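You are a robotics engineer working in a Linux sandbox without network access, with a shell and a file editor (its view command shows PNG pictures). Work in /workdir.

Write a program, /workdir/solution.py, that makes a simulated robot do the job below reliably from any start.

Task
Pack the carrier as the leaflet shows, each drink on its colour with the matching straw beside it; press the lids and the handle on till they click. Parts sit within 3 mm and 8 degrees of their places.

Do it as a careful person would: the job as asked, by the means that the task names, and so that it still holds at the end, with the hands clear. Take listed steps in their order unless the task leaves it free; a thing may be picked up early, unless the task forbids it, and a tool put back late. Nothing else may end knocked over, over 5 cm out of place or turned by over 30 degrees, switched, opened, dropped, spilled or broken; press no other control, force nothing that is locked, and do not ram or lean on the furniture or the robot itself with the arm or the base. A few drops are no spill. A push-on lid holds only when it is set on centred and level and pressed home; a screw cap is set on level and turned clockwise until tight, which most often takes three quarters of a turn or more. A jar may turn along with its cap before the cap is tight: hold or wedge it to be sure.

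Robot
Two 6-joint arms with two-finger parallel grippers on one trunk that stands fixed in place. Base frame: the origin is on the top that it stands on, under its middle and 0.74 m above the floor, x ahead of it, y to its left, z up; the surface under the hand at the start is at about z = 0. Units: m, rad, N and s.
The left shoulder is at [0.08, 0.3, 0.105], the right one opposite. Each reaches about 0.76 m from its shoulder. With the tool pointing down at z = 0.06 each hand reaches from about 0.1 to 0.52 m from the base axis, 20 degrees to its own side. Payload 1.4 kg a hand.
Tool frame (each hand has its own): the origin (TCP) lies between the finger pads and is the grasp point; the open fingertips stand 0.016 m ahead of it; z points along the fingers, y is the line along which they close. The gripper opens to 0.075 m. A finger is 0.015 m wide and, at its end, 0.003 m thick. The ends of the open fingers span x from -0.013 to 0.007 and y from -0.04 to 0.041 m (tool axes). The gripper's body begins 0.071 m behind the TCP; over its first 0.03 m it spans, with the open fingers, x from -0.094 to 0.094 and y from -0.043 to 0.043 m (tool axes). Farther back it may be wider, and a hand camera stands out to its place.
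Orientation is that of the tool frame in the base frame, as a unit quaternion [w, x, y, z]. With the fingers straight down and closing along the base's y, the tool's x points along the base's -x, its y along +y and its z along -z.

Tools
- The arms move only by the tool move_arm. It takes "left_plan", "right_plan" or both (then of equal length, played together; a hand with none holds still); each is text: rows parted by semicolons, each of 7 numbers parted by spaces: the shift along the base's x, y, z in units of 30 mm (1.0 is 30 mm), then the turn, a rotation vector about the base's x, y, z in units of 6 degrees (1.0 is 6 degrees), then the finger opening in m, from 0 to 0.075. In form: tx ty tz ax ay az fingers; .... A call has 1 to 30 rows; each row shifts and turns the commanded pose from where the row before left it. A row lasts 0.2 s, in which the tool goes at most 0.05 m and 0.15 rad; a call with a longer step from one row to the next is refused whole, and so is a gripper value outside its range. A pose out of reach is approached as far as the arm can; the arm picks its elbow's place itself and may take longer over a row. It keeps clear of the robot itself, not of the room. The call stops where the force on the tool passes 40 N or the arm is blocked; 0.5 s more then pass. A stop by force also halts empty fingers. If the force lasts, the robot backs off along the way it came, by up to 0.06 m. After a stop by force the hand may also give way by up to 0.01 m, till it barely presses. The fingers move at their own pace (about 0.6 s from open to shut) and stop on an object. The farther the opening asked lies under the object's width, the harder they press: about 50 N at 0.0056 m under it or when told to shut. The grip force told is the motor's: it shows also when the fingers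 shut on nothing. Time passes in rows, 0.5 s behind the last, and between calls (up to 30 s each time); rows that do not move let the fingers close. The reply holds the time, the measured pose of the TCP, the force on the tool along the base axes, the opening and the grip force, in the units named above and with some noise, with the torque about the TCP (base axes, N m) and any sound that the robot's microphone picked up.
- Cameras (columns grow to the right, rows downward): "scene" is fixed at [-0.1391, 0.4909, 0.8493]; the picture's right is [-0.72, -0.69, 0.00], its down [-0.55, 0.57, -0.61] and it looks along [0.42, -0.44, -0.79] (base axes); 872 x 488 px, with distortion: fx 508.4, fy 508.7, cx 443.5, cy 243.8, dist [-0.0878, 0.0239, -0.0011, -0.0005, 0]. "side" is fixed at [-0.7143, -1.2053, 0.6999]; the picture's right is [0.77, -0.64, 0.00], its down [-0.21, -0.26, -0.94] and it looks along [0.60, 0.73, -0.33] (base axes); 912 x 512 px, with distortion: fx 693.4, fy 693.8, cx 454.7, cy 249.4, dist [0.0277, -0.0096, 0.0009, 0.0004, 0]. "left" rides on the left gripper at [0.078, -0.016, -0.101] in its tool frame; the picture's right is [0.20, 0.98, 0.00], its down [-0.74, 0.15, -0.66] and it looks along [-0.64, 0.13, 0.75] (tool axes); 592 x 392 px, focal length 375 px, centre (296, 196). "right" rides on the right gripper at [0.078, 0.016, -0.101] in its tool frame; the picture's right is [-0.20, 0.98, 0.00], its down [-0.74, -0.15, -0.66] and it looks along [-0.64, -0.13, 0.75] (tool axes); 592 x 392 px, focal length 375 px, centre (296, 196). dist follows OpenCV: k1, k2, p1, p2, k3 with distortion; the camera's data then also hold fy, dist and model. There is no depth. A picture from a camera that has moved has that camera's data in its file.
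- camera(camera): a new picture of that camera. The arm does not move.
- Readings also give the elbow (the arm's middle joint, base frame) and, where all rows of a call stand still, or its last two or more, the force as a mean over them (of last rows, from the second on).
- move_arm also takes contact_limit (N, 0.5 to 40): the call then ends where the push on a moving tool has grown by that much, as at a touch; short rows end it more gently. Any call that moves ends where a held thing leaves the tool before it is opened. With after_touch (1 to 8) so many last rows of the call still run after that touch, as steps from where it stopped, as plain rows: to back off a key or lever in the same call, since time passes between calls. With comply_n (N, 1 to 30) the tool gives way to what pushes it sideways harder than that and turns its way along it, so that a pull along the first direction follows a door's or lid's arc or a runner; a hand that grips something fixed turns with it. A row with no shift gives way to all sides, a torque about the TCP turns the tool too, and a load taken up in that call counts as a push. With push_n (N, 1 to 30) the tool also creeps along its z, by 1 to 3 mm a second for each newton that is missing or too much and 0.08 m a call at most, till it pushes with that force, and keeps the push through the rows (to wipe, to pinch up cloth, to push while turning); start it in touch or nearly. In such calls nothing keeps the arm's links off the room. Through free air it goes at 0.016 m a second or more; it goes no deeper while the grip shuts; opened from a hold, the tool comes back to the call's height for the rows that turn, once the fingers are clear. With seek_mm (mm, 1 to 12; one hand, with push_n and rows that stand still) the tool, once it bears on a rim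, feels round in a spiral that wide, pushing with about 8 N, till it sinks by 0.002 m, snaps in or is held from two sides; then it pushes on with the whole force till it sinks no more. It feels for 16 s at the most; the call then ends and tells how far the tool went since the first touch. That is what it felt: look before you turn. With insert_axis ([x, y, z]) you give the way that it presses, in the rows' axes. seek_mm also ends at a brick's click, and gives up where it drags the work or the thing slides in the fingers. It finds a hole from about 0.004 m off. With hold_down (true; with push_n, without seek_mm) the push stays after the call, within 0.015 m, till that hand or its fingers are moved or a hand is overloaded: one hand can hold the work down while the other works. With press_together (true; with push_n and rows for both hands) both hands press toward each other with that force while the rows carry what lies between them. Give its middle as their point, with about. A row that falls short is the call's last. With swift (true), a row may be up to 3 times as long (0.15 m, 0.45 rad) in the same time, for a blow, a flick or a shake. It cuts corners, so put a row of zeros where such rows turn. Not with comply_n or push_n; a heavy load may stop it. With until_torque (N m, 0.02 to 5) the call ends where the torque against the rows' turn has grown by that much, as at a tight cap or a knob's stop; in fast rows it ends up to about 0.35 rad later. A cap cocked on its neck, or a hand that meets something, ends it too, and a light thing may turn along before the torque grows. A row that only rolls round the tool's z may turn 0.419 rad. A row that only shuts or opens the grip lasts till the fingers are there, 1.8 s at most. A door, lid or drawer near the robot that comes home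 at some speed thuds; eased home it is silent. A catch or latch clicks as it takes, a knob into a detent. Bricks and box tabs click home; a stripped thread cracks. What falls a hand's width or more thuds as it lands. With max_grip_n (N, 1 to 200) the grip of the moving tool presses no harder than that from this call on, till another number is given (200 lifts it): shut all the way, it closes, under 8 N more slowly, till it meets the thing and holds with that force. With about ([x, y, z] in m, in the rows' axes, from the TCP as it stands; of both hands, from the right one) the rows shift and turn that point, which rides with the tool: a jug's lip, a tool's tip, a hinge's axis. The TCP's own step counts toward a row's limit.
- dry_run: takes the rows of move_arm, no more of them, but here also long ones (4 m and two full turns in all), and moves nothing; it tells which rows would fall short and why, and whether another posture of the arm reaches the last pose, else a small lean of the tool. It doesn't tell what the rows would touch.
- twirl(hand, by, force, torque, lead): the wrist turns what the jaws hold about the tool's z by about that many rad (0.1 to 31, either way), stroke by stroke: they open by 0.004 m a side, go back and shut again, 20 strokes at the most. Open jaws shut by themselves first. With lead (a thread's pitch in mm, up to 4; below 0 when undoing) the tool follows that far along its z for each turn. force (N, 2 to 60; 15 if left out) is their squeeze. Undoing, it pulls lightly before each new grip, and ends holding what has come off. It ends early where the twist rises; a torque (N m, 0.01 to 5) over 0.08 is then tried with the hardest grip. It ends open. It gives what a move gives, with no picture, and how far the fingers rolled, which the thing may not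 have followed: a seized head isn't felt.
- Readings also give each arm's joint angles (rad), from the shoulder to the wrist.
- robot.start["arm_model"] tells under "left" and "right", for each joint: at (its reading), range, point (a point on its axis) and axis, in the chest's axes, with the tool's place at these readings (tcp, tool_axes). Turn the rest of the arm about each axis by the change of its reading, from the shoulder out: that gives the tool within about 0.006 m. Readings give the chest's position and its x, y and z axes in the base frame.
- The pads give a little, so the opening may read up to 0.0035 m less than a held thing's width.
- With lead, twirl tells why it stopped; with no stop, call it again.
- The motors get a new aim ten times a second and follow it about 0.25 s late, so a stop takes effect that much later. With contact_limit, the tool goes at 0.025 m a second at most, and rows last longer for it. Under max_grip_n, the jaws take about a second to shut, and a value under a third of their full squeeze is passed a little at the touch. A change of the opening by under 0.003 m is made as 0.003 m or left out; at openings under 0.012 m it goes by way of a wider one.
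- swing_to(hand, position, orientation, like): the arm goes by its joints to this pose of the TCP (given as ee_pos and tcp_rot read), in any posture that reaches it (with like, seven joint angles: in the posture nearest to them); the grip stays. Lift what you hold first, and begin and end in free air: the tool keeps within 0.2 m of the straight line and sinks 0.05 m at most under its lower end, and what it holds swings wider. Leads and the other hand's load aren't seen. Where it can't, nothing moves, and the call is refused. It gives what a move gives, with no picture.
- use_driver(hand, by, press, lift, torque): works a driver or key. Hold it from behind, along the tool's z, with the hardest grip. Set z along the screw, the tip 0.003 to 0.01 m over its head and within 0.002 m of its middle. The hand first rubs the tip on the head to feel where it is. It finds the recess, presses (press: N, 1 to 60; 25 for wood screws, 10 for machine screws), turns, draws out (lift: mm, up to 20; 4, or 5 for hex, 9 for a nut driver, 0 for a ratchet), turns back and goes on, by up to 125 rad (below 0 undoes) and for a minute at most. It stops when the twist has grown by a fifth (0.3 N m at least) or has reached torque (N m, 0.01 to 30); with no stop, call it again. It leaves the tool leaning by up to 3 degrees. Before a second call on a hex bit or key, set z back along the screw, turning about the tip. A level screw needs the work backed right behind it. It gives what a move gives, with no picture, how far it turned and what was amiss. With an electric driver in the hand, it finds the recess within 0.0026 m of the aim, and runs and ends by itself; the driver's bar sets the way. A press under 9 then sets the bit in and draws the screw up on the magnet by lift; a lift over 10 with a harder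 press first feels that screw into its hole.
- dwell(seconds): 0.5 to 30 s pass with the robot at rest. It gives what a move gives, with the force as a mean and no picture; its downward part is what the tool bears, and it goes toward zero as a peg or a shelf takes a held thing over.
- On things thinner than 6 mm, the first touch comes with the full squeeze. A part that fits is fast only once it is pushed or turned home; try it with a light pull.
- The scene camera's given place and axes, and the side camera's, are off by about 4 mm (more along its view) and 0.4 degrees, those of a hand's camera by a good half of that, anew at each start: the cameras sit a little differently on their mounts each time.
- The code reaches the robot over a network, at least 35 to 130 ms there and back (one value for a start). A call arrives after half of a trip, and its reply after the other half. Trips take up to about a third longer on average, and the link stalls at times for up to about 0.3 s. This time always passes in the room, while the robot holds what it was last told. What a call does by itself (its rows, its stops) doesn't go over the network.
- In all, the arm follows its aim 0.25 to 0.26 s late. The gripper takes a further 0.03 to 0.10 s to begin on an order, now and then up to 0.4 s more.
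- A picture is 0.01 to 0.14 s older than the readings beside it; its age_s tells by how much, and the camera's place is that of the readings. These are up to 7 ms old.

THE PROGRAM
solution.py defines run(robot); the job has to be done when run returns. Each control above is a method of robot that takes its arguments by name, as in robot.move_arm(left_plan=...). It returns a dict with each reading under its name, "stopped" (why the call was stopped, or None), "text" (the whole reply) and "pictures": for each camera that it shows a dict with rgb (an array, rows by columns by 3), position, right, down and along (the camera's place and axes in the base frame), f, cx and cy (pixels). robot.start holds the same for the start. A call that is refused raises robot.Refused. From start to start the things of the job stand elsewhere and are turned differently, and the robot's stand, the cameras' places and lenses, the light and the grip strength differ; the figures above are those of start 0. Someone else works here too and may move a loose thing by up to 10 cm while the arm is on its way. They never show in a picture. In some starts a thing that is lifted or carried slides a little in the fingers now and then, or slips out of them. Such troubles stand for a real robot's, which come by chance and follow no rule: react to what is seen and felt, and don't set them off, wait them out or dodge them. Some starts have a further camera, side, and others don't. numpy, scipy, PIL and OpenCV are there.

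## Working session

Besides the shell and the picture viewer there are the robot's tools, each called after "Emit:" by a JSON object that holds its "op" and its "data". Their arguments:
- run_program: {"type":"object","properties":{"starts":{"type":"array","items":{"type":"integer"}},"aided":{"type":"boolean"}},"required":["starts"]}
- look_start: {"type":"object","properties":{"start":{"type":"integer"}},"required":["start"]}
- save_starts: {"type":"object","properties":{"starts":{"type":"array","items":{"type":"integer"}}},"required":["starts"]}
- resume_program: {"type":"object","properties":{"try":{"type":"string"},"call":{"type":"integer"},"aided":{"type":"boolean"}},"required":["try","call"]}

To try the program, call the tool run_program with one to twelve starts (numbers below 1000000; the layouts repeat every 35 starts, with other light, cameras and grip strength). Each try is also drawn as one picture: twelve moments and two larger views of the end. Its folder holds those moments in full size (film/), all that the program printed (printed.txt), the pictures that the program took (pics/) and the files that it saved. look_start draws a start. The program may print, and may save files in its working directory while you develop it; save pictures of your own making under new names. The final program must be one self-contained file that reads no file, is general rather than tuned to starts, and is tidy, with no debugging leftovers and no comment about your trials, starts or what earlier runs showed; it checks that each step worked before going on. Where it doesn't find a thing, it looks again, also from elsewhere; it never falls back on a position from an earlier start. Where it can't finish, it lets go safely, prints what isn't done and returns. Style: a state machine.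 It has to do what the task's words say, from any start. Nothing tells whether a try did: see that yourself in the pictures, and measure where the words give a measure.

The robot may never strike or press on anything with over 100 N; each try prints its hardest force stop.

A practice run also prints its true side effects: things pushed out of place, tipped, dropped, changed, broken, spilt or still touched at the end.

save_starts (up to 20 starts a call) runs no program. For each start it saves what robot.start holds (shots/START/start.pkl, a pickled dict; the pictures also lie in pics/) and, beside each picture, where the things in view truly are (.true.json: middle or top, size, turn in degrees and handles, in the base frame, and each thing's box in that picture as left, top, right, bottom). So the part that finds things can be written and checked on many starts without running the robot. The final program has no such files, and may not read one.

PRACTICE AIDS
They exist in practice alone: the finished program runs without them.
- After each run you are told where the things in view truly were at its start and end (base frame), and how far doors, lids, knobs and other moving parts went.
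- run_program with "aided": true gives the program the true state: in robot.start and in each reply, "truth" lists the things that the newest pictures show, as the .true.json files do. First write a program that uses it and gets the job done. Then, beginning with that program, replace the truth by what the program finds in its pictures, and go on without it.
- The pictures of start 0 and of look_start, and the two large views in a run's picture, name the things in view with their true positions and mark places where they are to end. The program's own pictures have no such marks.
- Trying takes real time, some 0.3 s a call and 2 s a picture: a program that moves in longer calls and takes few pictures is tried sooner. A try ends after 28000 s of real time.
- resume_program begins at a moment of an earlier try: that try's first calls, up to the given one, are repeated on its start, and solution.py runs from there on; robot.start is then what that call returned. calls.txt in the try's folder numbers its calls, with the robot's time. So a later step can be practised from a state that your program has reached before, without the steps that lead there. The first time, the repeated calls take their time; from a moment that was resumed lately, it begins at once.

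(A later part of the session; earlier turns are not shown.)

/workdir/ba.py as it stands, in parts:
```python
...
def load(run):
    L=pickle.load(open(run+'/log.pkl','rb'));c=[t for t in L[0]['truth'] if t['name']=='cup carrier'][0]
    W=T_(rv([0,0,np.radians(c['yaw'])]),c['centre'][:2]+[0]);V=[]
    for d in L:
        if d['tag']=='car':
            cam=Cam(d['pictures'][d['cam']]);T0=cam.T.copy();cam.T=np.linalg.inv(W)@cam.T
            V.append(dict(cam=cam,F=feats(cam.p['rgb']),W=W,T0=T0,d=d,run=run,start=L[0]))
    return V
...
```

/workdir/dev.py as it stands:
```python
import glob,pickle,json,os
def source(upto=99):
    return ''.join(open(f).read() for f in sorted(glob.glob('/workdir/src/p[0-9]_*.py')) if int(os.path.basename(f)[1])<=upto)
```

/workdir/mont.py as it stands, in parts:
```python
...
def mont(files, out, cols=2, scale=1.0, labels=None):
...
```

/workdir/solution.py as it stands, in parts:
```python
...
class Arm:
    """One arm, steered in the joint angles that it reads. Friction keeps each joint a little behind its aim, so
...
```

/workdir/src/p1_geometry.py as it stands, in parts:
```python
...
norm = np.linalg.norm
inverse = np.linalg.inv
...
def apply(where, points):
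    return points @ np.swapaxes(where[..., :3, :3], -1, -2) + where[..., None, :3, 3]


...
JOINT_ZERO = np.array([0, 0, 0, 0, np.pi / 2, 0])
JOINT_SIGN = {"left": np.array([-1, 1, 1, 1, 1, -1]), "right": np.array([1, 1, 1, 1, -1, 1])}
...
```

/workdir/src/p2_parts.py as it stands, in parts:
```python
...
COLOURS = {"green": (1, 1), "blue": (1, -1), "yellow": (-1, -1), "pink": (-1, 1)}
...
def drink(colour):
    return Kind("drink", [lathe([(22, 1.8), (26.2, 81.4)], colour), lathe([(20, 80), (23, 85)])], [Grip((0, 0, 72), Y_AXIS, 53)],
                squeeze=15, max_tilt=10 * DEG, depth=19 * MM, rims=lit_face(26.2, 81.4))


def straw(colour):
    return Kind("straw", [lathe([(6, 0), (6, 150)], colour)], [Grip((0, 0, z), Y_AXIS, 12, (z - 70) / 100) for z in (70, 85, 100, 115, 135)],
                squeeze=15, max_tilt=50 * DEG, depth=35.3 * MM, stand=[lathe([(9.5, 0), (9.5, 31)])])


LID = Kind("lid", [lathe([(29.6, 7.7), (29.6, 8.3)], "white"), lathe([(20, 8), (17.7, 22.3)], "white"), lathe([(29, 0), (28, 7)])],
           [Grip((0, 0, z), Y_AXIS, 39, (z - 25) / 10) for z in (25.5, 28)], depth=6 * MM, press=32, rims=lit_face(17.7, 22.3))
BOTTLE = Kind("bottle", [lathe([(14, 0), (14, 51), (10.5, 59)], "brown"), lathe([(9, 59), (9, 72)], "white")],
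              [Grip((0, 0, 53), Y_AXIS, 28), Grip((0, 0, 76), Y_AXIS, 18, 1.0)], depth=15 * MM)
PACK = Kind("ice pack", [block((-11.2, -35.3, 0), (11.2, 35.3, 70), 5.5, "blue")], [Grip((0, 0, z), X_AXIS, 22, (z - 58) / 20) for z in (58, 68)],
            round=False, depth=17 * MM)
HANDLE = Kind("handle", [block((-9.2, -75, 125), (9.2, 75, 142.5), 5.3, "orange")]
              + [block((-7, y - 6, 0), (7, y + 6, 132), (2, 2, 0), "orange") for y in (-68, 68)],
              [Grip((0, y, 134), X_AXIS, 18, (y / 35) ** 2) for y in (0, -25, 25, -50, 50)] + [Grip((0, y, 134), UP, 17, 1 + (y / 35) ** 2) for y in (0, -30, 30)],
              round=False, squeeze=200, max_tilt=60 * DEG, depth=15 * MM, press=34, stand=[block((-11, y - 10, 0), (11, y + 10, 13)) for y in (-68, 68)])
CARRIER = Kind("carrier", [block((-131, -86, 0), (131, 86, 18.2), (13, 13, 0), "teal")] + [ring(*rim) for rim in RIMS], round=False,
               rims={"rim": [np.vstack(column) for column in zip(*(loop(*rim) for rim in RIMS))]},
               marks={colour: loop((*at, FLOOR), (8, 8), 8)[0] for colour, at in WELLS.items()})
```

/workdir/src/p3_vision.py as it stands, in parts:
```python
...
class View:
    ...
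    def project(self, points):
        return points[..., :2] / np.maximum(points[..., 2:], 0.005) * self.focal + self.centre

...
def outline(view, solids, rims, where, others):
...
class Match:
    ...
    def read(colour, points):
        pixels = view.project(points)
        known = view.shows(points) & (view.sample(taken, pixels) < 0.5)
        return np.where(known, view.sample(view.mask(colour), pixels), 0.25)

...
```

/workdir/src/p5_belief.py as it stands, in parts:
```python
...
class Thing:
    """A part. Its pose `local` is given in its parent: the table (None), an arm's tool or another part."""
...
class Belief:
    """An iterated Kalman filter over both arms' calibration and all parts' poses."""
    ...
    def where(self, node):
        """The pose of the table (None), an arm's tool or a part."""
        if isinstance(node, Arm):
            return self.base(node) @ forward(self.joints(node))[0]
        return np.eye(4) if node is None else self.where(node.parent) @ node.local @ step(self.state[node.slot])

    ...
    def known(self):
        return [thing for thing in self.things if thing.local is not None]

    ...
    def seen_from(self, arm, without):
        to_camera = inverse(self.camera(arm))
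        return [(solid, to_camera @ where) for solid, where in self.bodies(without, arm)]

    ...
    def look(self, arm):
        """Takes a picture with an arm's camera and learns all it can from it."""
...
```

```bash
cd /workdir; cat src/p5_belief.py
```

```text
# ---------------------------------------------------------------- what the robot believes

# For each arm the filter holds five groups of six numbers, given here as (mean, standard deviation).
OFFSET, SAG, WOBBLE, BASE, MOUNT = (np.arange(6) + 6 * k for k in range(5))
ARM_PRIOR = np.hstack([[np.zeros(6), [15, 12, 15, 45, 35, 40]],                  # joint offsets, mrad
                       [[0, 0.7, 0, 5, 8.5, -4], [0, 0.4, 1.2, 2, 2, 3]],        # sag, mrad per N m
                       [np.zeros(6), [0.8, 0.8, 0.8, 1.5, 1.5, 1.5]],            # joint errors that change with posture, mrad
                       [[6, 0, -3, 0, -15, 0], [8, 4, 4, 10, 8, 0]],             # the arm's base, mm and mrad
                       [np.zeros(6), [1.2, 1.2, 3.2, 4, 4, 4]]]) / 1000          # the camera's mount, mm and mrad
BACKLASH = np.array([-3.5, -0.9, 0, -0.5, -1, -1.3]) / 1000
PICTURE_NOISE = spread(0.2, 0.08)
LINK_RADII = np.array([0.05] * 3 + [0.042] * 7 + [0.036] * 8 + [0.038] * 3)


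@dataclass(eq=False)
class Thing:
    """A part. Its pose `local` is given in its parent: the table (None), an arm's tool or another part."""
    name: str
    kind: Kind
    slot: np.ndarray = None
    parent: object = None
    local: np.ndarray = None
    in_stand: bool = False
    sightings: int = 0
    missing: bool = False
    seen_at: int = -1

    @property
    def solids(self):
        return self.kind.solids + self.kind.stand * self.in_stand


def link_spheres(places):
    """Centres of the spheres that cover an arm up to its hand, from its joints' places."""
    root, shoulder, elbow, bend, swivel, _ = np.moveaxis(places, -2, 0)
    return np.concatenate([np.linspace(root - 0.08 * UP, root, 3, axis=-2), np.linspace(shoulder, elbow, 7, axis=-2),
                           np.linspace(elbow, bend, 8, axis=-2), np.linspace(bend, swivel, 3, axis=-2)], -2)


def hand_bodies(side, opening):
    """The hand's solids with their poses in the tool frame."""
    return [(solid, pose(sign * opening / 2 * Y_AXIS)) for sign in FINGERS for solid in FINGERS[sign]] + [(solid, np.eye(4)) for solid in PALMS[side]]


BALL = block((-36,) * 3, (36,) * 3, 35.9)
OPEN_FINGERS = Kind("fingers", [Solid(apply(where, solid.corners) / MM, "grey") for solid, where in hand_bodies("left", OPEN)[:4]])


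class Belief:
    """An iterated Kalman filter over both arms' calibration and all parts' poses."""

    def __init__(self, arms, things):
        self.arms, self.things = arms, things
        self.carrier = next(thing for thing in things if thing.kind is CARRIER)
        self.slots = {arm: np.arange(30) + 30 * k for k, arm in enumerate(arms)}
        for k, thing in enumerate(things):
            thing.slot = np.arange(6) + 30 * len(arms) + 6 * k
        self.state, deviations = np.c_[np.tile(ARM_PRIOR, len(arms)), np.zeros((2, 6 * len(things)))]
        self.covariance = np.diag(deviations ** 2)
        self.last_joints = {arm: arm.q for arm in arms}
        self.carrier_views = dict.fromkeys(arms, 0)
        self.finger_views = dict.fromkeys(arms, 0)
        self.empty_stands = []
        self.looks = 0

    def part(self, arm, group):
        return self.state[self.slots[arm][group]]

    def joint_error(self, arm, q):
        return self.part(arm, OFFSET) + self.part(arm, WOBBLE) + self.part(arm, SAG) * weight_torque(q)

    def joints(self, arm):
        """The arm's true joint angles."""
        return arm.q + self.joint_error(arm, arm.q) + BACKLASH * np.tanh((arm.aim - arm.q) / 0.004)

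    def readings(self, arm, q):
        """What the arm reads at true joint angles."""
        return q - self.joint_error(arm, q - self.joint_error(arm, q))

    def base(self, arm):
        return pose(arm.base) @ step(self.part(arm, BASE))

    def where(self, node):
        """The pose of the table (None), an arm's tool or a part."""
        if isinstance(node, Arm):
            return self.base(node) @ forward(self.joints(node))[0]
        return np.eye(4) if node is None else self.where(node.parent) @ node.local @ step(self.state[node.slot])

    def camera(self, arm):
        return self.where(arm) @ arm.mount @ step(self.part(arm, MOUNT))

    def rates(self, node):
        """The twist, in the table's frame, that each number of the state gives a node."""
        if isinstance(node, Thing):
            result = self.rates(node.parent)
            result[:, node.slot] = adjoint(self.where(node))
            return result
        result = np.zeros((6, len(self.state)))
        if node is not None:
            _, axes, places = forward(self.joints(node))
            base, slots = adjoint(self.base(node)), self.slots[node]
            screws = base @ np.c_[np.cross(places, axes), axes].T
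            result[:, slots[:24]] = np.c_[screws, screws * weight_torque(node.q), screws, base]
        return result

    def relative(self, arm, node):
        """A node's pose in an arm's camera, and how the state moves it there."""
        where, camera = self.where(node), self.camera(arm)
        rates = self.rates(node) - self.rates(arm)
        rates[:, self.slots[arm][MOUNT]] -= adjoint(camera)
        return inverse(camera) @ where, adjoint(inverse(where)) @ rates

    def doubt(self, thing, other):
        """Standard deviations of a part's pose relative to another node, in the part's own frame."""
        rates = adjoint(inverse(self.where(thing))) @ (self.rates(thing) - self.rates(other))
        return np.sqrt(np.diag(rates @ self.covariance @ rates.T).clip(0))

    def put(self, thing, parent, local, covariance):
        thing.parent, thing.local, thing.missing = parent, local, False
        self.state[thing.slot] = self.covariance[thing.slot] = self.covariance[:, thing.slot] = 0
        self.loosen(thing, covariance)

    def loosen(self, thing, covariance):
        self.covariance[np.ix_(thing.slot, thing.slot)] += covariance

    def known(self):
        return [thing for thing in self.things if thing.local is not None]

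    def bodies(self, without=(), eye=None):
        """Everything that can hide something, as (solid, pose)."""
        result = list(self.empty_stands)
        for thing in self.known():
            if thing not in without and not thing.missing:
                where = self.where(thing)
                result += [(solid, where) for solid in thing.solids]
        for arm in self.arms:
            if arm not in without:
                tool = self.where(arm)
                result += [(solid, tool @ where) for solid, where in hand_bodies(arm.side, arm.opening)[:5 if arm is eye else None]]
                if arm is not eye:
                    result += [(BALL, where) for where in self.base(arm) @ pose(link_spheres(forward(self.joints(arm))[2]))]
        return result

    def slack(self, thing):
        """How far a part may have been shifted unnoticed."""
        if isinstance(thing.parent, Arm):
            to_part = adjoint(inverse(thing.local))
            return to_part @ spread((4, 0.7, 5), (1.5, 7, 1.5)) @ to_part.T
        if thing.parent is not None:
            return spread((2, 2, 3), (3, 3, 0 if thing.kind.round else 3))
        to_part = adjoint(pose(turn=-twist_of(thing.local)[3:]))
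        tilt = 1.0 if thing.in_stand else 0.0
        return to_part @ spread((5, 5, 0), (tilt, tilt, 2 if thing.kind is CARRIER else 6)) @ to_part.T

    def fit(self, view, arm, thing, bodies):
        expected, rates = self.relative(arm, thing)
        covariance = rates @ self.covariance @ rates.T + PICTURE_NOISE + self.slack(thing)
        return match(view, thing.solids, thing.kind.rims, expected, covariance, bodies)

    def absorb(self, arm, node, found):
        """Takes a match into the state, first loosening a part that has evidently moved."""
        soften = inverse(np.eye(6) + found.information @ PICTURE_NOISE)
        information, start = soften @ found.information, self.state.copy()

        def evidence(covariance):
            blend = np.eye(6) + information @ covariance
            return 0.5 * pull @ covariance @ np.linalg.solve(blend, pull) - 0.5 * np.linalg.slogdet(blend)[1]

        for turn in range(3):
            expected, rates = self.relative(arm, node)
            pull = soften @ found.pull + information @ (twist_of(inverse(expected) @ found.where) + rates @ (self.state - start))
            tight = rates @ self.covariance @ rates.T
            if turn == 0 and isinstance(node, Thing) and evidence(tight + self.slack(node)) > evidence(tight) + 2.5:
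                self.loosen(node, self.slack(node))
            gain = self.covariance @ rates.T @ inverse(np.eye(6) + information @ rates @ self.covariance @ rates.T)
            self.state = start + gain @ pull
        self.covariance -= gain @ information @ rates @ self.covariance
        self.covariance = (self.covariance + self.covariance.T) / 2

    def travel(self, arm):
        """Forgets the posture-bound joint errors as far as the arm has moved."""
        keep = np.exp(-np.abs(arm.q - self.last_joints[arm]).max() / 0.5 - 0.03)
        slots = self.slots[arm][WOBBLE]
        self.last_joints[arm] = arm.q
        self.state[slots] *= keep
        self.covariance[slots] *= keep
        self.covariance[:, slots] *= keep
        self.covariance[slots, slots] += (1 - keep ** 2) * ARM_PRIOR[1, WOBBLE] ** 2

    def sight_fingers(self, view, arm):
        expected, rates = self.relative(arm, arm)
        palm = [(PALMS[arm.side][0], expected)]
        found = match(view, OPEN_FINGERS.solids, {}, expected, rates @ self.covariance @ rates.T + PICTURE_NOISE, palm)
        if found and found.support > 0.55:
            self.absorb(arm, arm, found)
            self.finger_views[arm] += 1

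    def seen_from(self, arm, without):
        to_camera = inverse(self.camera(arm))
        return [(solid, to_camera @ where) for solid, where in self.bodies(without, arm)]

    def sight(self, view, arm, thing):
        """Checks a known part against a picture."""
        anchor = apply(inverse(self.camera(arm)) @ self.where(thing), thing.kind.solids[0].skin)
        if not view.shows(anchor, -30).any() or anchor[:, 2].min() > 0.65:
            return
        found = self.fit(view, arm, thing, self.seen_from(arm, [thing]))
        if found and found.support > 0.45:
            self.absorb(arm, thing, found)
            self.count_sighting(arm, thing)
        elif found and found.count > 50 and found.support < 0.3:
            thing.missing = True

    def count_sighting(self, arm, thing):
        thing.sightings, thing.missing, thing.seen_at = thing.sightings + 1, False, self.looks
        self.carrier_views[arm] += thing is self.carrier

    def search(self, view, arm, thing):
        """Looks all over a picture for a part whose place isn't known."""
        riders = [other for other in self.known() if other is thing or self.rides_on(other, thing)]
        taken = np.zeros(view.size[::-1], np.float32)
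        bodies = self.seen_from(arm, riders)
        for solid, where in self.seen_from(arm, riders + [self.carrier]):
            corners = apply(where, solid.corners)
            if corners[:, 2].min() > 0.01:
                cv2.fillConvexPoly(taken, cv2.convexHull(np.rint(view.project(corners)).astype(np.int32)), 1.0)
        before = thing.parent, thing.local, thing.in_stand, self.state.copy(), self.covariance.copy()
        loose = thing is not self.carrier
        prior = spread((7, 7, (2 if thing.sightings else 0.7) * loose), (0.3 * loose, 0.3 * loose, 0))
        best = None
        for guess in likely_poses(view, self.camera(arm), thing.kind, [pose(TRAY * MM * UP * loose)], taken):
            self.put(thing, None, guess, prior)
            self.loosen(thing, self.slack(thing) * (4 if loose else 9))
            thing.in_stand = bool(thing.kind.stand)
            found = self.fit(view, arm, thing, bodies)
            if found and found.count > 45 and found.support > max(0.6, best[1].support if best else 0):
                if colour_score(view, thing.kind, found.where[None], taken)[0] > 0.4:
                    best = guess, found
        if best:
            self.put(thing, None, best[0], prior)
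            self.loosen(thing, self.slack(thing) * 25)
            self.absorb(arm, thing, best[1])
            thing.sightings = 0
            self.count_sighting(arm, thing)
        else:
            thing.parent, thing.local, thing.in_stand, self.state, self.covariance = before
            thing.missing = thing.local is not None

    def rides_on(self, thing, other):
        return isinstance(thing.parent, Thing) and (thing.parent is other or self.rides_on(thing.parent, other))

    def look(self, arm):
        """Takes a picture with an arm's camera and learns all it can from it."""
        view = View(arm.shoot())
        self.looks += 1
        self.travel(arm)
        if arm.opening > OPEN - 0.5 * MM and self.finger_views[arm] < 3:
            self.sight_fingers(view, arm)
        if self.carrier.local is not None:
            self.sight(view, arm, self.carrier)
        if self.carrier.local is None or self.carrier.missing:
            self.search(view, arm, self.carrier)
        if self.carrier_views[arm]:
            for thing in self.known():
                if thing is not self.carrier:
                    self.sight(view, arm, thing)
            for thing in self.things:
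                if thing is not self.carrier and thing.parent is None and (thing.local is None or thing.missing):
                    self.search(view, arm, thing)
        return view
```

```bash
cd /workdir; cat src/p6_plan.py
```

```text
# ---------------------------------------------------------------- planning

LEAFLET_FOOT, LEAFLET_LEAN, BACK_WALL = 0.515, 30 * DEG, 0.70
TALLEST = 0.16
FAR = 0.035
JOINT_WEIGHTS = np.array([0.35, 0.35, 0.35, 0.2, 0.2, 0.12])
BACK_OFF = 0.06


def room_gap(points):
    """Distance from the leaflet, which leans behind the work, and from the wall."""
    x, z = points[..., 0], points[..., 2]
    return np.minimum((LEAFLET_FOOT - x) * np.cos(LEAFLET_LEAN) + z * np.sin(LEAFLET_LEAN), BACK_WALL - x)


class Space:
    """What one arm has to keep clear of, as things stand."""

    def __init__(self, belief, arm, opening, held=None, ignore=(), floor=0.0):
        self.belief, self.arm, self.floor = belief, arm, floor
        self.base = belief.base(arm)
        self.limits = arm.limits + belief.part(arm, OFFSET)
        self.bodies = hand_bodies(arm.side, opening)
        self.held = None if held is None else inverse(belief.where(arm)) @ belief.where(held)
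        self.max_tilt = held.kind.max_tilt if held else np.pi / 2
        if held:
            self.bodies += [(solid, self.held) for solid in held.kind.solids]
        balls = [(np.linspace((0, 0, 0), (0, 0, 0.6), 25), 0.04), (np.linspace(arm.base - 0.08 * UP, arm.base + 0.04 * UP, 4), 0.055)]
        balls += [(apply(where, solid.skin), 0.0) for solid, where in belief.empty_stands]
        for thing in belief.known():
            if thing is not held and thing.parent is not arm:
                solids = thing.kind.stand * thing.in_stand if thing in ignore else thing.solids
                balls += [(apply(belief.where(thing), solid.skin), 0.0) for solid in solids]
        for other in belief.arms:
            if other is not arm and other not in ignore:
                balls.append((apply(belief.base(other), link_spheres(forward(belief.joints(other))[2])), LINK_RADII + 0.02))
                balls += [(apply(belief.where(other) @ where, solid.skin[::3]), 0.02) for solid, where in hand_bodies(other.side, other.opening)]
        self.points = np.vstack([points for points, _ in balls]).astype(np.float32)
        self.radii = np.concatenate([np.broadcast_to(radius, len(points)) for points, radius in balls]).astype(np.float32)
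        kept = thinned(self.points, 6 * MM)
        kept = kept[self.points[kept, 2] > 0.012]
        self.points, self.radii = self.points[kept], self.radii[kept]

    def joints(self, tools):
        return backward(inverse(self.base) @ tools)

    def tools(self, q):
        return self.base @ forward(q)[0]

    def play(self, q):
        """Distance from the nearest joint limit; negative out of reach."""
        return np.nan_to_num(np.minimum(q - self.limits[0], self.limits[1] - q).min(-1), nan=-1.0)

    def distances(self, centres):
        centres = centres.astype(np.float32)
        return np.sqrt(np.abs((centres ** 2).sum(1)[:, None] + (self.points ** 2).sum(1) - 2 * centres @ self.points.T)) - self.radii

    def clearance(self, q):
        """Distance from the nearest obstacle, up to FAR, for a list of postures."""
        if len(q) > 250:
            return np.concatenate([self.clearance(q[k:k + 250]) for k in range(0, len(q), 250)])
        tools, _, places = forward(q)
        tools, result = self.base @ tools, np.full(len(q), FAR)
        for k, (solid, local) in enumerate(self.bodies):
            where = tools @ local
            corners = apply(where, solid.corners[::len(solid.corners) // 30 + 1])
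            floor = max(self.floor, 0.02 if 4 <= k < 8 else TRAY * MM)
            result = np.minimum(result, np.minimum(corners[..., 2] - floor, room_gap(corners)).min(1))
            rows, near = np.nonzero(self.distances(apply(where, solid.middle[None])[:, 0]) < solid.radius + result[:, None].clip(0))
            local_points = np.einsum("ni,nij->nj", self.points[near] - where[rows, :3, 3], where[rows, :3, :3])
            np.minimum.at(result, rows, solid.gap(local_points) - self.radii[near])
        links = apply(self.base, link_spheres(places))
        for k in range(7, len(LINK_RADII), 1):
            gaps = np.minimum(self.distances(links[:, k]).min(1), np.minimum(room_gap(links[:, k]), links[:, k, 2] - self.floor))
            result = np.minimum(result, gaps - LINK_RADII[k])
        return result

    def effort(self, tools, least=2.5 * MM):
        """The cost of passing through poses (..., stage, 4, 4); infinite where one is out of reach or too tight."""
        q = self.joints(tools)
        play = self.play(q).min(-1)
        usable = play > 0.05
        gap = np.full(play.shape, -1.0)
        if usable.any():
            gap[usable] = self.clearance(q[usable].reshape(-1, 6)).reshape(usable.sum(), -1).min(1)
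        strain = np.nan_to_num(0.3 * q[..., 0, 4] ** 2 + 0.08 * q[..., 0, 5] ** 2 + 2 * (0.9 - q[..., 2].min(-1)).clip(0) ** 2)
        return np.where(gap > least, 3 * (1 - gap / 0.016).clip(0) ** 2 + 2 * (1 - play / 0.2).clip(0) ** 2 + strain, np.inf)

    def route(self, start, goal):
        """Via points from one posture to another, by a lazily checked road map; None if none is found."""
        ends = np.array([start, goal])
        end_tools, end_gaps = self.tools(ends), self.clearance(ends)
        end_tilt = 0 if self.held is None else np.arccos((end_tools @ self.held)[:, 2, 2].clip(-1, 1)).max()
        least_play = min(0.04, self.play(ends).min() - 1e-6)

        def free(q, margin):
            tools = self.tools(q)
            away = norm(tools[:, None, :3, 3] - end_tools[:, :3, 3], axis=2) + 0.05 * norm(q[:, None] - ends, axis=2)
            result = self.clearance(q) > np.minimum(margin, (end_gaps - 2 * MM + 8 * margin * away).min(1))
            if self.held is not None:
                result &= (tools @ self.held)[:, 2, 2] > np.cos(max(self.max_tilt, end_tilt + 3 * DEG))
            return result

        def open_road(a, b, margin):
            return free(np.linspace(a, b, int(norm((b - a) * JOINT_WEIGHTS) / 0.007) + 3), margin).all()

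        for margin, count in ((0.022, 0), (0.022, 500), (0.015, 900), (0.008, 1500)):
            shares = RANDOM.uniform(-0.3, 1.3, (count, 1)).clip(0, 1)
            middles = self.tools(start + shares * (goal - start))
            size = RANDOM.uniform(0.1, 1, (count, 1))
            middles[:, :3, :3] = Rotation.from_rotvec(RANDOM.normal(size=(count, 3)) * size * [self.max_tilt / 2, self.max_tilt / 2, 0.5]).as_matrix() @ middles[:, :3, :3]
            middles[:, :3, 3] += size * (RANDOM.normal(size=(count, 3)) * 0.06 + 0.1 * UP)
            lifts = np.linspace(0.02, 0.16, 8)[:, None, None]
            nodes = np.vstack([(ends - 3 * lifts * np.eye(6)[1]).reshape(-1, 6), self.joints(pose(lifts * UP) @ end_tools).reshape(-1, 6),
                               self.joints(middles)])
            nodes = nodes[self.play(nodes) > least_play]
            nodes = np.vstack([ends, nodes[free(nodes, margin)][:count // 5 + 32]])
            lengths = norm((nodes[:, None] - nodes) * JOINT_WEIGHTS, axis=2) + 0.03
            checked = set()
            for _ in range(count // 4 + 40):
                before = dijkstra(lengths, indices=0, return_predecessors=True)[1]
                if before[1] < 0:
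                    break
                chain = [1]
                while chain[0]:
                    chain.insert(0, before[chain[0]])
                for a, b in zip(chain, chain[1:]):
                    if (a, b) not in checked and not open_road(nodes[a], nodes[b], margin):
                        lengths[a, b] = lengths[b, a] = 0
                        lengths[[a, b]] *= 1.03
                        break
                    checked.add((a, b))
                else:
                    return nodes[chain[1:]]
        return None

    def viewpoints(self, targets, distances, shuns=None):
        """Postures from which the camera sees many of the target points, best first."""
        count = 12000
        aims = targets[RANDOM.integers(len(targets), size=count)]
        height, bearing = RANDOM.uniform(20 * DEG, 88 * DEG, count), RANDOM.uniform(0, 2 * np.pi, count)
        along = -np.c_[np.cos(height) * np.cos(bearing), np.cos(height) * np.sin(bearing), np.sin(height)]
        right = unit(np.cross(along, RANDOM.normal(size=(count, 3))))
        cameras = frame(right, np.cross(along, right), along, aims - along * RANDOM.uniform(*distances, (count, 1))) @ about(X_AXIS, -12 * DEG)
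        q = self.joints(cameras @ inverse(self.arm.mount))
        usable = np.nonzero((self.play(q) > 0.1) & (np.abs(q[:, 4]) < 1.0) & (np.abs(q[:, 0]) < 1.7))[0][:700]
        usable = usable[self.clearance(q[usable]) > 0.025]
        q, cameras = q[usable], cameras[usable]
        seen = apply(inverse(cameras), targets)
        across, down = np.moveaxis(seen[..., :2] / seen[..., 2:].clip(0.01), -1, 0)
        framed = (np.abs(across) < 0.7) & (down > -0.45) & ((down < -0.17) | (np.abs(across) < 0.2) & (down < 0.3))
        framed &= norm(seen, axis=2) < 1.3 * distances[1]
        worth = 1 / (1 + norm((q - self.belief.joints(self.arm)) * JOINT_WEIGHTS, axis=1))
        if shuns is not None:
            worth *= 0.3 + norm(np.cross(unit(targets.mean(0) - cameras[:, :3, 3]), shuns), axis=1) ** 2
        best = np.argsort(-framed.mean(1) * worth)[:25]
        bodies = self.belief.bodies([self.arm])
        shown = np.array([(framed[k] & ~hidden(targets + 0.02 * unit(cameras[k, :3, 3] - targets), bodies, 0.0, eye=cameras[k, :3, 3])).mean()
                          for k in best])
        return [(shown[k], q[best[k]]) for k in np.argsort(-shown * worth[best]) if shown[k] > 0]


def holds(kind):
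    """All ways to hold a part: (tool pose in the part, grip, cost)."""
    result = []
    for grip, sign, angle in itertools.product(kind.grips, (1,) if kind.round else (1, -1), np.arange(-180, 180, 7.5) * DEG):
        y = sign * grip.axis
        z = -UP if abs(y[2]) < 0.5 else X_AXIS
        tool = frame(np.cross(y, z), y, z, np.multiply(grip.point, MM)) @ about(Y_AXIS, -angle)
        skin = np.vstack([solid.skin for solid in kind.solids])
        gap = min(solid.gap(apply(inverse(tool @ where), skin)).min() for solid, where in hand_bodies("left", jaw_room(grip)))
        if gap > 0.5 * MM and tool[2, 2] < 0.2:
            lean = np.arccos(-tool[2, 2])
            result.append((tool, grip, grip.cost + (lean / (35 * DEG)) ** 2 * (2 if tool[2, 0] > 0 else 1)))
    return result


def jaw_room(grip):
    """The opening with which the fingers go round a part."""
    return min(OPEN, (grip.width + 20) * MM)


def spins(kind):
    return about(UP, np.arange(0, 360, 15 if kind.round else 180) * DEG)


def lift_height(thing):
    return 0.025 + max([solid.corners[:, 2].max() for solid in thing.kind.stand * thing.in_stand], default=0.0)


def pick_stages(tools, lift):
    """The poses that a hand passes through to take a part at the tool poses given."""
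    return np.stack([tools, tools @ pose(-BACK_OFF * UP), tools @ pose(-BACK_OFF / 2 * UP), pose(lift * UP) @ tools], -3)


@dataclass
class Plan:
    """Who takes a part and how: the tool's pose in the part's frame at the pick."""
    cost: float
    arm: Arm
    hold: np.ndarray
    grip: Grip


def plans(belief, thing, seat):
    """The ways to bring a part to its seat with one grip, cheapest first."""
    result, kind = [], thing.kind
    all_holds = holds(kind)
    for arm, grip in itertools.product(belief.arms, kind.grips):
        options = [(tool, cost) for tool, used, cost in all_holds if used is grip]
        if not options:
            continue
        tools = np.array([tool for tool, _ in options])[:, None]
        space = Space(belief, arm, jaw_room(grip), ignore=[thing, *belief.arms])
        turns = spins(kind) if kind.round else np.eye(4)[None]
        picks = space.effort(pick_stages(belief.where(thing) @ turns @ tools, lift_height(thing)))
        reached = np.isfinite(picks.min(1))
        puts = np.full(len(tools), np.inf)
        if reached.any():
            space = Space(belief, arm, (grip.width + 10) * MM, ignore=[thing, *belief.arms])
            puts[reached] = space.effort(pick_stages(seat @ spins(kind) @ tools[reached], kind.depth + 0.015)).min(1)
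        for k, (tool, cost) in enumerate(options):
            if np.isfinite(puts[k]):
                result.append(Plan(cost + picks[k].min() + puts[k], arm, turns[picks[k].argmin()] @ tool, grip))
    return sorted(result, key=lambda plan: plan.cost)
```

```bash
cd /workdir; ls runs runs/*/ | head -80; cat explib.py | head -80; cat e5.py | head -60; cat mont.py; python -c "
import json
print(json.dumps(json.load(open('shots/2/pics/000_scene.true.json')))[:3000])"
```

```text
runs:
003_start2
004_start2
005_start2
005_start37
005_start5
006_start2
007_start2
007_start25
007_start37
007_start8
008_start2
009_start2

runs/003_start2/:
pics

runs/004_start2/:
calls.txt
film
film.png
pics
printed.txt
solution.py

runs/005_start2/:
calls.txt
film
film.png
log.pkl
pics
printed.txt
solution.py

runs/005_start37/:
calls.txt
film
film.png
log.pkl
pics
printed.txt
solution.py

runs/005_start5/:
calls.txt
film
film.png
log.pkl
pics
printed.txt
solution.py

runs/006_start2/:
calls.txt
film
film.png
log.pkl
pics
printed.txt
solution.py

runs/007_start2/:
calls.txt
film
film.png
log.pkl
pics
printed.txt
solution.py

runs/007_start25/:
calls.txt
film
film.png
log.pkl
pics
printed.txt
solution.py

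runs/007_start37/:
import pickle,time
DOWN=np.array([[-1.,0,0],[0,1,0],[0,0,-1]])
def orient(az,lean,roll):
    return rv([0,0,np.radians(az)])@rv([0,-np.radians(lean),0])@DOWN@rv([0,0,np.radians(roll)])
class Ex:
    def __init__(s,robot):
        s.robot=robot;st=robot.start;s.log=[];s.r=st
        s.k={h:Kin(st['arm_model'][h],np.array([0,0,.105])) for h in('left','right')}
        s.qc={h:np.array(st[h+'_joint angles'])[J6] for h in s.k}
        s.Tc={h:T_(quatR(st[h+'_tcp_rot']),st[h+'_ee_pos']) for h in s.k}
        s.g={h:0.075 for h in s.k}
        s.rec('start',st)
    def rec(s,tag,r,**kw):
        d={k:v for k,v in r.items() if k!='pictures'}
        d['pictures']={c:{a:b for a,b in p.items()} for c,p in r.get('pictures',{}).items()}
        d.update(tag=tag,qc={h:v.copy() for h,v in s.qc.items()},Tc={h:v.copy() for h,v in s.Tc.items()},**kw)
        s.log.append(d)
    def save(s): pickle.dump(s.log,open('log.pkl','wb'))
    def row(s,h,T):
        d=(T[:3,3]-s.Tc[h][:3,3])/0.03;a=np.degrees(logR(T[:3,:3]@s.Tc[h][:3,:3].T))/6
        s.Tc[h]=T.copy()
        return ' '.join('%.5f'%v for v in np.r_[d,a,s.g[h]])
    def send(s,h,rows,tag='',**kw):
        for i in range(0,len(rows),30):
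            r=s.robot.move_arm(**{h+'_plan':';'.join(rows[i:i+30])},**kw)
            s.r=r;s.rec(tag,r,hand=h)
            ex=[l for l in r['text'].split('\n') if not l.split(':')[0].replace('left_','').replace('right_','') in('time','ee_pos','tcp_rot','wrist_force','mean force','wrist_torque','opening','gripper_force','joint angles','elbow','head pan, tilt','chest position','chest axes') and 'joints allow' not in l]
            if ex or r['stopped']: print(tag,r['time'],r['stopped'],ex)
        return r
    def goq(s,h,q,tag='',dp=0.035,da=0.12,**kw):
        q=np.array(q,float);q0=s.qc[h]
        Ts=[s.k[h].fk(q0+(q-q0)*t) for t in np.linspace(0,1,9)]
        L=max(np.linalg.norm(b[:3,3]-a[:3,3]) for a,b in zip(Ts,Ts[1:]))*8;A=max(np.linalg.norm(logR(b[:3,:3]@a[:3,:3].T)) for a,b in zip(Ts,Ts[1:]))*8
        n=int(max(L/dp,A/da))+1
        rows=[s.row(h,s.k[h].fk(q0+(q-q0)*(i+1)/n)) for i in range(n)]
        s.qc[h]=q
        return s.send(h,rows,tag,**kw)
    def pose(s,h,p,lean,roll):
        b=s.k[h].pt[0];az=np.degrees(np.arctan2(p[1]-b[1],p[0]-b[0]))
        return T_(orient(az,lean,roll),p)
    def go(s,h,p,lean=0,roll=0,tag='',**kw):
        q,e=s.k[h].ik(s.pose(h,p,lean,roll),s.qc[h])
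        if e>1e-4: print('no ik',h,p,lean,roll,e);return None
        return s.goq(h,q,tag,**kw)
    def line(s,h,T,tag='',dp=0.02,da=0.1,extra=0,**kw):
        T0=s.Tc[h].copy();d=T[:3,3]-T0[:3,3];a=logR(T[:3,:3]@T0[:3,:3].T)
        n=int(max(np.linalg.norm(d)/dp,np.linalg.norm(a)/da))+1
        rows=[s.row(h,T_(rv(a*(i+1)/n)@T0[:3,:3],T0[:3,3]+d*(i+1)/n)) for i in range(n)]
        rows+=[s.row(h,T) for _ in range(extra)]
        s.qc[h]=s.k[h].ik(T,s.qc[h])[0]
        return s.send(h,rows,tag,**kw)
    def shift(s,h,d,**kw):
        T=s.Tc[h].copy();T[:3,3]+=d;return s.line(h,T,**kw)
    def grip(s,h,g,tag='',**kw):
        s.g[h]=g;return s.send(h,[s.row(h,s.Tc[h])],tag,**kw)
    def pic(s,c,tag=''):
        r=s.robot.camera(camera=c);s.rec(tag,r,cam=c,last={k:v for k,v in s.r.items() if k not in('pictures','truth')});return r
import pickle
def run(robot):
    np.set_printoptions(precision=1,suppress=True,linewidth=200)
    a=Arm(robot,'right');log=[]
    _send=a.send
    def send(aims,**k):
        q0=a.q.copy()
        try:_send(aims,**k)
        finally: log.append(dict(tag=tag,q0=q0,aim=np.array(aims)[-1],q=a.q.copy(),F=a.force.copy(),n=len(aims),text=a.heard));a.heard='';pickle.dump(log,open('log.pkl','wb'))
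    a.send=send
    def Q(p,lean,daz=0):
        p=np.array(p)-a.base;az=np.arctan2(p[1],p[0])+daz*DEG
        return backward(pose(p)@about(UP,az)@about(Y_AXIS,np.pi-lean*DEG))
    tag='m';p0=forward(a.q)[0][:3,3]+a.base
    T=forward(a.q)[0];T[:3,3]+=[-.02,0,.03];a.follow([backward(T)],.1)
    a.follow([Q([p0[0],p0[1],.27],30),Q([.3,-.55,.27],30),Q([.36,-.6,.15],20)],.15)
    q=Q([.36,-.6,.15],20);tag='m';a.send((q-.03)[None]);a.send(np.array([q-.02,q-.01,q]));x=0
    for d in [.001]*16+[0]*3+[-.002]*30+[0]*3+[.005]*14+[0]*3:
        x+=d;tag='ramp';a.send((q+x)[None])
    rng=np.random.default_rng(0)
    for half in(1,2,3):
      for i in range(4):
        g=q+rng.normal(size=6)*.01;n=12//half+2
        amp=np.linspace(1.6,.5,n)*(-1)**np.arange(n);tag='dither%d'%half
        a.send(np.array([g+DEAD_BAND*k*(1.6 if half==1 else 1.1) for k in np.repeat(amp,half)]+[g]))
    a.set_jaws(0)
    for p,l,d in(([.42,-.58,0],30,0),([.36,-.6,0],25,70)):
        tag='m';a.follow([Q(np.add(p,[0,0,.1]),l,d),Q(np.add(p,[0,0,.04]),l,d)],.1);print('press',l,d)
        for z in np.arange(.022,-.06,-.008):
            tag='p';a.send(np.array([Q(np.add(p,[0,0,z]),l,d)]*3));print('%.0f'%(z*1000),(forward(a.q)[0][:3,3]+a.base-p)*1000,(a.aim-a.q)*1000,a.force)
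            if a.force[2]>25:break
        tag='m';a.send(np.linspace(a.aim,a.q,5));a.follow([Q(np.add(p,[0,0,.1]),l,d)],.1)
    p=np.array([.3,-.58,0]);a.follow([Q(p+[0,0,.05],0)],.1)
    try: tag='x';a.send(np.array([Q(p+[0,0,z],0) for z in np.arange(.04,-.06,-.01)]),contact_limit=10)
    except Blocked as e: print(e)
    print((forward(a.q)[0][:3,3]+a.base-p)*1000,a.force)
    for dz in(.03,.06):
        T=forward(a.aim)[0];T[2,3]+=dz/2;a.send(np.array([backward(T)]*3));print((forward(a.q)[0][:3,3]+a.base-p)*1000,(a.aim-a.q)*1000,a.force)
import sys, cv2, numpy as np
def mont(files, out, cols=2, scale=1.0, labels=None):
    ims=[]
    for i,f in enumerate(files):
        im=cv2.imread(f) if isinstance(f,str) else f
        if scale!=1: im=cv2.resize(im,None,fx=scale,fy=scale,interpolation=cv2.INTER_AREA if scale<1 else cv2.INTER_CUBIC)
        im=im.copy()
        cv2.putText(im,labels[i] if labels else (f[-34:] if isinstance(f,str) else str(i)),(4,14),cv2.FONT_HERSHEY_SIMPLEX,0.45,(0,255,255),1)
        ims.append(im)
    h=max(i.shape[0] for i in ims); w=max(i.shape[1] for i in ims)
    rows=(len(ims)+cols-1)//cols
    M=np.zeros((rows*h,cols*w,3),np.uint8)
    for k,im in enumerate(ims):
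        M[(k//cols)*h:(k//cols)*h+im.shape[0],(k%cols)*w:(k%cols)*w+im.shape[1]]=im
    cv2.imwrite(out,M)
if __name__=='__main__':
    mont(sys.argv[4:],sys.argv[1],int(sys.argv[2]),float(sys.argv[3]))
{"time_s": 0.0, "things": [{"name": "cup carrier", "centre": [0.342, 0.084, 0.022], "size": [0.262, 0.172, 0.043], "yaw": 171.0, "tilt": 0, "foot_top_z": [0.0, 0.043], "box": [384, 156, 493, 271]}, {"name": "jelly drink", "centre": [0.245, 0.293, 0.046], "size": [0.054, 0.054, 0.085], "yaw": -85.0, "tilt": 0, "foot_top_z": [0.003, 0.088], "box": [315, 201, 349, 243]}, {"name": "wide straw", "centre": [0.47, -0.285, 0.078], "size": [0.012, 0.012, 0.15], "yaw": -90.0, "tilt": 0, "foot_top_z": [0.003, 0.153], "box": [603, 142, 632, 186]}, {"name": "jelly drink", "centre": [0.321, 0.415, 0.046], "size": [0.054, 0.054, 0.085], "yaw": -85.0, "tilt": 0, "foot_top_z": [0.003, 0.088], "box": [294, 168, 310, 207]}, {"name": "wide straw", "centre": [0.47, -0.195, 0.078], "size": [0.012, 0.012, 0.15], "yaw": -90.0, "tilt": 0, "foot_top_z": [0.003, 0.153], "box": [565, 136, 590, 180]}, {"name": "jelly drink", "centre": [0.33, 0.3, 0.046], "size": [0.054, 0.054, 0.085], "yaw": -85.0, "tilt": 0, "foot_top_z": [0.003, 0.088], "box": [326, 170, 358, 210]}, {"name": "wide straw", "centre": [0.47, -0.33, 0.078], "size": [0.012, 0.012, 0.15], "yaw": -90.0, "tilt": 0, "foot_top_z": [0.003, 0.153], "box": [623, 154, 650, 189]}, {"name": "jelly drink", "centre": [0.236, 0.408, 0.046], "size": [0.054, 0.054, 0.085], "yaw": -85.0, "tilt": 0, "foot_top_z": [0.003, 0.088]}, {"name": "wide straw", "centre": [0.47, -0.24, 0.078], "size": [0.012, 0.012, 0.15], "yaw": -90.0, "tilt": 0, "foot_top_z": [0.003, 0.153], "box": [585, 139, 611, 183]}, {"name": "tall ice pack", "centre": [0.416, 0.422, 0.038],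 "size": [0.022, 0.07, 0.07], "yaw": -85.0, "tilt": 0, "foot_top_z": [0.003, 0.073], "box": [296, 139, 320, 180]}, {"name": "syrup bottle", "centre": [0.425, 0.308, 0.039], "size": [0.028, 0.028, 0.072], "yaw": -85.0, "tilt": 0, "foot_top_z": [0.003, 0.075], "box": [347, 148, 364, 176]}, {"name": "drink lid", "centre": [0.265, -0.207, 0.014], "size": [0.06, 0.06, 0.022], "yaw": -90.0, "tilt": 0, "foot_top_z": [0.003, 0.025], "box": [558, 247, 587, 274]}, {"name": "drink lid", "centre": [0.265, -0.295, 0.014], "size": [0.06, 0.06, 0.022], "yaw": -90.0, "tilt": 0, "foot_top_z": [0.003, 0.025], "box": [600, 253, 629, 280]}, {"name": "drink lid", "centre": [0.36, -0.207, 0.014], "size": [0.06, 0.06, 0.022], "yaw": -90.0, "tilt": 0, "foot_top_z": [0.003, 0.025], "box": [558, 211, 586, 235]}, {"name": "drink lid", "centre": [0.36, -0.295, 0.014], "size": [0.06, 0.06, 0.022], "yaw": -90.0, "tilt": 0, "foot_top_z": [0.003, 0.025], "box": [597, 217, 625, 241]}, {"name": "carrier handle", "centre": [0.38, -0.38, 0.074], "size": [0.018, 0.15, 0.142], "yaw": -90.0, "tilt": 0, "foot_top_z": [0.003, 0.145], "box": [640, 166, 692, 255]}]}
```

View /workdir/start0/pics/000_scene.png

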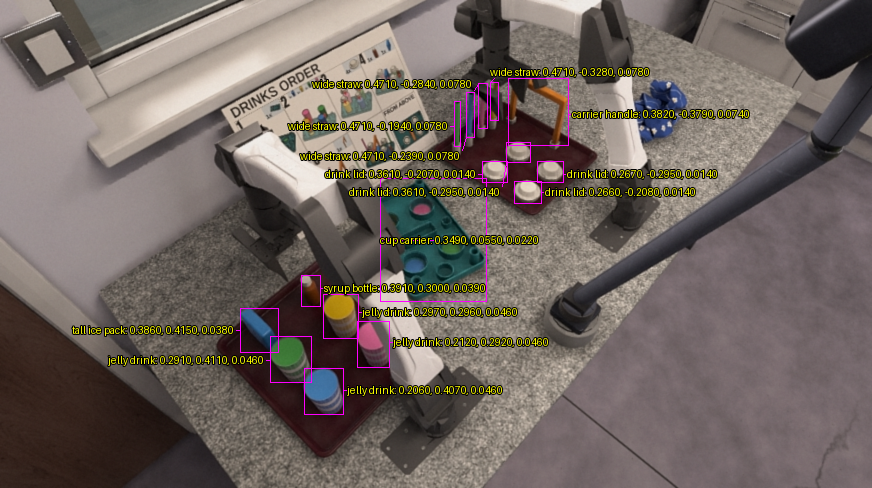

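```bash
cd /workdir; cat >> dev.py <<'EOF'
EOF
cat > devlib.py <<'EOF'
# dev helpers; exec'd after source()
import pickle,json,time
np.set_printoptions(precision=1,suppress=True,linewidth=200)
def all_things():
    T=[Thing('carrier',CARRIER)]
    T+=[Thing(c+' drink',drink(c)) for c in COLOURS]+[Thing('lid %d'%k,LID) for k in range(4)]
    T+=[Thing('bottle',BOTTLE),Thing('ice pack',PACK)]+[Thing(c+' straw',straw(c)) for c in COLOURS]+[Thing('handle',HANDLE)]
    return T
TN={'carrier':'cup carrier','drink':'jelly drink','lid':'drink lid','bottle':'syrup bottle','ice pack':'tall ice pack','straw':'wide straw','handle':'carrier handle'}
def mid(b,t):
    c=np.vstack([s.corners for s in t.kind.solids]);return apply(b.where(t),((c.min(0)+c.max(0))/2)[None])[0]
def nearest(b,t,TH):
    c=[x for x in TH if x['name']==TN[t.kind.name]]
    if not c:return None,None
    m=mid(b,t);x=min(c,key=lambda x:norm(m-x['centre']));return x,m-x['centre']
def overlay(b,arm,view,scale=1):
    im=np.clip(view.rgb[...,::-1],0,255).astype(np.uint8).copy()
    im=cv2.resize(im,None,fx=scale,fy=scale,interpolation=cv2.INTER_CUBIC)
    for t in b.known():
        w=inverse(b.camera(arm))@b.where(t)
        e=outline(view,t.solids,t.kind.rims,w,b.seen_from(arm,[t]))
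        col=(0,0,255) if t.missing else (0,255,0) if t.seen_at==b.looks else (255,255,0)
        for p in view.project(e.points): 
            x,y=np.rint((p+.5)*scale-.5).astype(int);im[y,x]=col
            if scale>1: im[y:y+2,x:x+2]=col
    return im
EOF
cat > tb.py <<'EOF'
from dev import *
import sys
exec(source(6));exec(open('devlib.py').read())
from mont import mont
run=sys.argv[1];L=pickle.load(open(f'runs/{run}/log.pkl','rb'));n=int(run.split('start')[1])
TH=json.load(open(f'shots/{n%35}/pics/000_scene.true.json'))['things']
class R:
    Refused=Exception
    def camera(s,camera):return s.cur
r=R();r.start=L[0];arms={h:Arm(r,h) for h in('left','right')};b=Belief(list(arms.values()),all_things());ims=[]
for e in L:
    if 'cam' not in e or e['cam'] not in arms:continue
    for h,a in arms.items(): a.read(e['last']);a.aim=(e['qc'][h]-JOINT_ZERO)*JOINT_SIGN[h]
    a=arms[e['cam']];r.cur=e;t0=time.time();v=b.look(a)
    print(len(ims),e['tag'],a.side,'%.1fs'%(time.time()-t0),'fv',b.finger_views[a],' '.join('%s%s'%(t.name[:7],nearest(b,t,TH)[1]*1000) for t in b.known() if t.seen_at==b.looks),'MISSING',[t.name for t in b.known() if t.missing])
    ims.append(overlay(b,a,v))
pickle.dump(ims,open('view/ims.pkl','wb'))
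mont(ims[:12],'view/a.png',3,1)
EOF
python tb.py 007_start2
```

```text
0 car left 1.9s fv 1 carrier[-11.8  -3.2  -0.5] MISSING []
1 car left 1.0s fv 2 carrier[-12.5   1.7  -0.5] MISSING []
2 car left 0.9s fv 3 carrier[-6.4 -3.8 -0.5] lid 0[-4.1 -3.2  0.1] MISSING []
3 car left 0.7s fv 3 carrier[-7.9 -4.3 -0.5] MISSING []
4 car left 0.6s fv 3 carrier[-6.9 -4.2 -0.5] bottle[-8.4 -4.2 -0.1] MISSING []
5 car left 0.8s fv 3 carrier[-7.3 -4.3 -0.5] MISSING []
6 car left 0.6s fv 3 carrier[-8.8 -3.7 -0.5] bottle[-6.9 -2.  -0.4] MISSING []
7 car left 0.8s fv 3 carrier[-9.4 -3.5 -0.5] MISSING []
8 car left 0.8s fv 3 carrier[-9.7 -3.5 -0.5] MISSING []
9 car left 0.9s fv 3 carrier[-8.4 -2.6 -0.5] yellow [-8.5 -1.8  0.3] pink dr[-8.5 -1.2  0.5] MISSING []
10 car left 0.8s fv 3 carrier[-8.2 -2.3 -0.5] lid 0[-8.4 -2.4  0.1] MISSING []
11 car left 0.9s fv 3 carrier[-7.7 -2.9 -0.5] lid 0[-7.5 -3.  -0.1] MISSING []
12 car left 0.8s fv 3 carrier[-7.8 -2.8 -0.5] MISSING []
13 car left 0.7s fv 3 carrier[-8.1 -2.2 -0.5] yellow [-8.8 -1.7  0.3] pink dr[-8.4 -1.2  1. ] lid 2[-25.5 174.6   0.2] MISSING []
14 car left 1.0s fv 3 carrier[-7.8 -0.9 -0.5] lid 0[-6.9 -1.  -0.2] lid 2[-30.7 177.4   0. ] blue st[-12.5 -21.8  -0. ] yellow [-10.    7.3  -0.1] MISSING []
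15 car left 0.8s fv 3 carrier[-8.1 -0.8 -0.5] MISSING ['lid 2']
16 car left 0.9s fv 3 carrier[-8.4 -0.6 -0.5] MISSING ['lid 2']
17 car left 0.6s fv 3 carrier[-8.3 -0.5 -0.5] MISSING ['lid 2']
18 car left 0.7s fv 3 carrier[-8.4 -0.6 -0.5] MISSING ['lid 2']
19 car left 0.7s fv 3 carrier[-8.4 -0.5 -0.5] pink dr[-8.8  0.1  1.1] MISSING ['lid 2']
20 car left 0.8s fv 3 carrier[-8.9 -0.2 -0.5] pink dr[-9.6  0.2  1.4] MISSING ['lid 2']
21 car left 0.8s fv 3 carrier[-8.8 -0.3 -0.5] MISSING ['lid 2']
22 car left 0.8s fv 3 carrier[-9.1 -0.2 -0.5] MISSING ['lid 2']
23 car left 0.6s fv 3 carrier[-9.  -0.1 -0.5] MISSING ['lid 2']
24 car left 0.7s fv 3 carrier[-8.9 -0.2 -0.5] MISSING ['lid 2']
25 car left 0.8s fv 3 carrier[-8.1  0.1 -0.5] yellow [-10.3   0.1   1.1] MISSING ['lid 2']
26 car left 0.7s fv 3 carrier[-8.   0.2 -0.5] MISSING ['lid 2']
27 car left 0.7s fv 3 carrier[-3.7  3.3 -0.5] yellow [-7.8  4.4  1.5] bottle[-4.4  4.6 -0.1] MISSING ['lid 2']
28 car left 0.8s fv 3 carrier[12.4 11.2 -0.5] yellow [ 4.7 16.6  1.7] pink dr[ 8.1 13.1  1.3] bottle[12.5 13.1 -1. ] MISSING ['lid 2']
29 car left 0.8s fv 3 carrier[12.3 11.4 -0.5] MISSING ['lid 2']
30 car left 0.7s fv 3 carrier[12.5 11.5 -0.5] MISSING ['lid 2']
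31 car left 0.8s fv 3 carrier[12.8 11.4 -0.5] MISSING ['lid 2']
32 car left 0.8s fv 3 carrier[12.2 11.1 -0.5] lid 0[13.9 12.6 -0.3] MISSING ['lid 2']
33 car left 0.9s fv 3 carrier[10.7 10.1 -0.5] lid 0[12.5 10.2 -0.4] yellow [15.8  5.4 -0.9] pink st[37.8 19.9 -0. ] MISSING ['lid 2']
34 car left 0.6s fv 3 carrier[11.7 10.6 -0.5] MISSING ['lid 2']
35 car left 0.8s fv 3 carrier[11.4 10.6 -0.5] lid 0[12.8 11.1 -0.4] MISSING ['lid 2']
36 car right 0.8s fv 1 carrier[10.3  8.5 -0.5] yellow [8.7 9.8 1.5] pink dr[ 9.5 11.4  1. ] bottle[11.4 13.8 -1.1] MISSING ['lid 2']
37 car right 0.9s fv 2 carrier[10.3  7.3 -0.5] yellow [9.4 8.1 1.5] pink dr[ 9.9 10.   0.9] bottle[11.  11.8 -0.7] MISSING ['lid 2']
38 car right 0.7s fv 3 carrier[10.6  7.6 -0.5] bottle[11.1 11.8 -0.8] MISSING ['lid 2']
39 car right 0.8s fv 3 carrier[10.6  7.4 -0.5] yellow [9.6 8.  1.5] bottle[10.9 11.4 -0.8] MISSING ['lid 2']
40 car right 0.8s fv 3 carrier[10.2  6.8 -0.5] yellow [10.   7.5  1.5] pink dr[10.2  9.6  0.8] bottle[10.6 10.2 -0.6] MISSING ['lid 2']
41 car right 0.6s fv 3 carrier[10.1  6.9 -0.5] pink dr[10.2  9.5  0.8] MISSING ['lid 2']
42 car right 0.9s fv 3 carrier[11.5  8.1 -0.5] yellow [10.9  9.5  1.3] bottle[10.3  8.4  0.4] MISSING ['lid 2']
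43 car right 0.8s fv 3 carrier[11.6  8.1 -0.5] MISSING ['lid 2']
44 car right 0.7s fv 3 carrier[11.5  8.1 -0.5] MISSING ['lid 2']
45 car right 0.7s fv 3 carrier[11.5  8.1 -0.5] MISSING ['lid 2']
46 car right 0.7s fv 3 carrier[11.2  8.6 -0.5] bottle[10.7  9.4  0.2] MISSING ['lid 2']
47 car right 0.9s fv 3 carrier[11.   8.9 -0.5] yellow [10.1 10.2  1.3] pink dr[11.  11.5  0.8] MISSING ['lid 2']
48 car right 0.8s fv 3 carrier[11.   8.8 -0.5] MISSING ['lid 2']
49 car right 0.7s fv 3 carrier[11.   8.8 -0.5] MISSING ['lid 2']
50 car right 1.0s fv 3 carrier[11.1  9.  -0.5] green d[10.4 11.2  0.7] yellow [10.2 10.3  1.2] ice pac[10.3 13.  -0.1] MISSING ['lid 2']
51 car right 0.8s fv 3 carrier[11.   9.1 -0.5] yellow [10.1 10.3  1.2] bottle[10.6  9.9  0.2] MISSING ['lid 2']
52 car right 0.6s fv 3 carrier[11.3  9.3 -0.5] bottle[11.  10.1  0.1] MISSING ['lid 2']
53 car right 0.7s fv 3 carrier[11.3  9.3 -0.5] MISSING ['lid 2']
54 car right 0.7s fv 3 carrier[11.3  9.4 -0.5] pink dr[11.3 11.9  0.7] MISSING ['lid 2']
55 car right 0.7s fv 3 carrier[11.   9.4 -0.5] green d[10.6 13.2  0.5] yellow [10.  11.2  1. ] pink dr[10.8 11.6  0.9] bottle[10.6 10.2  0.3] ice pac[ 8.9  8.1 -0.3] MISSING ['lid 2']
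```

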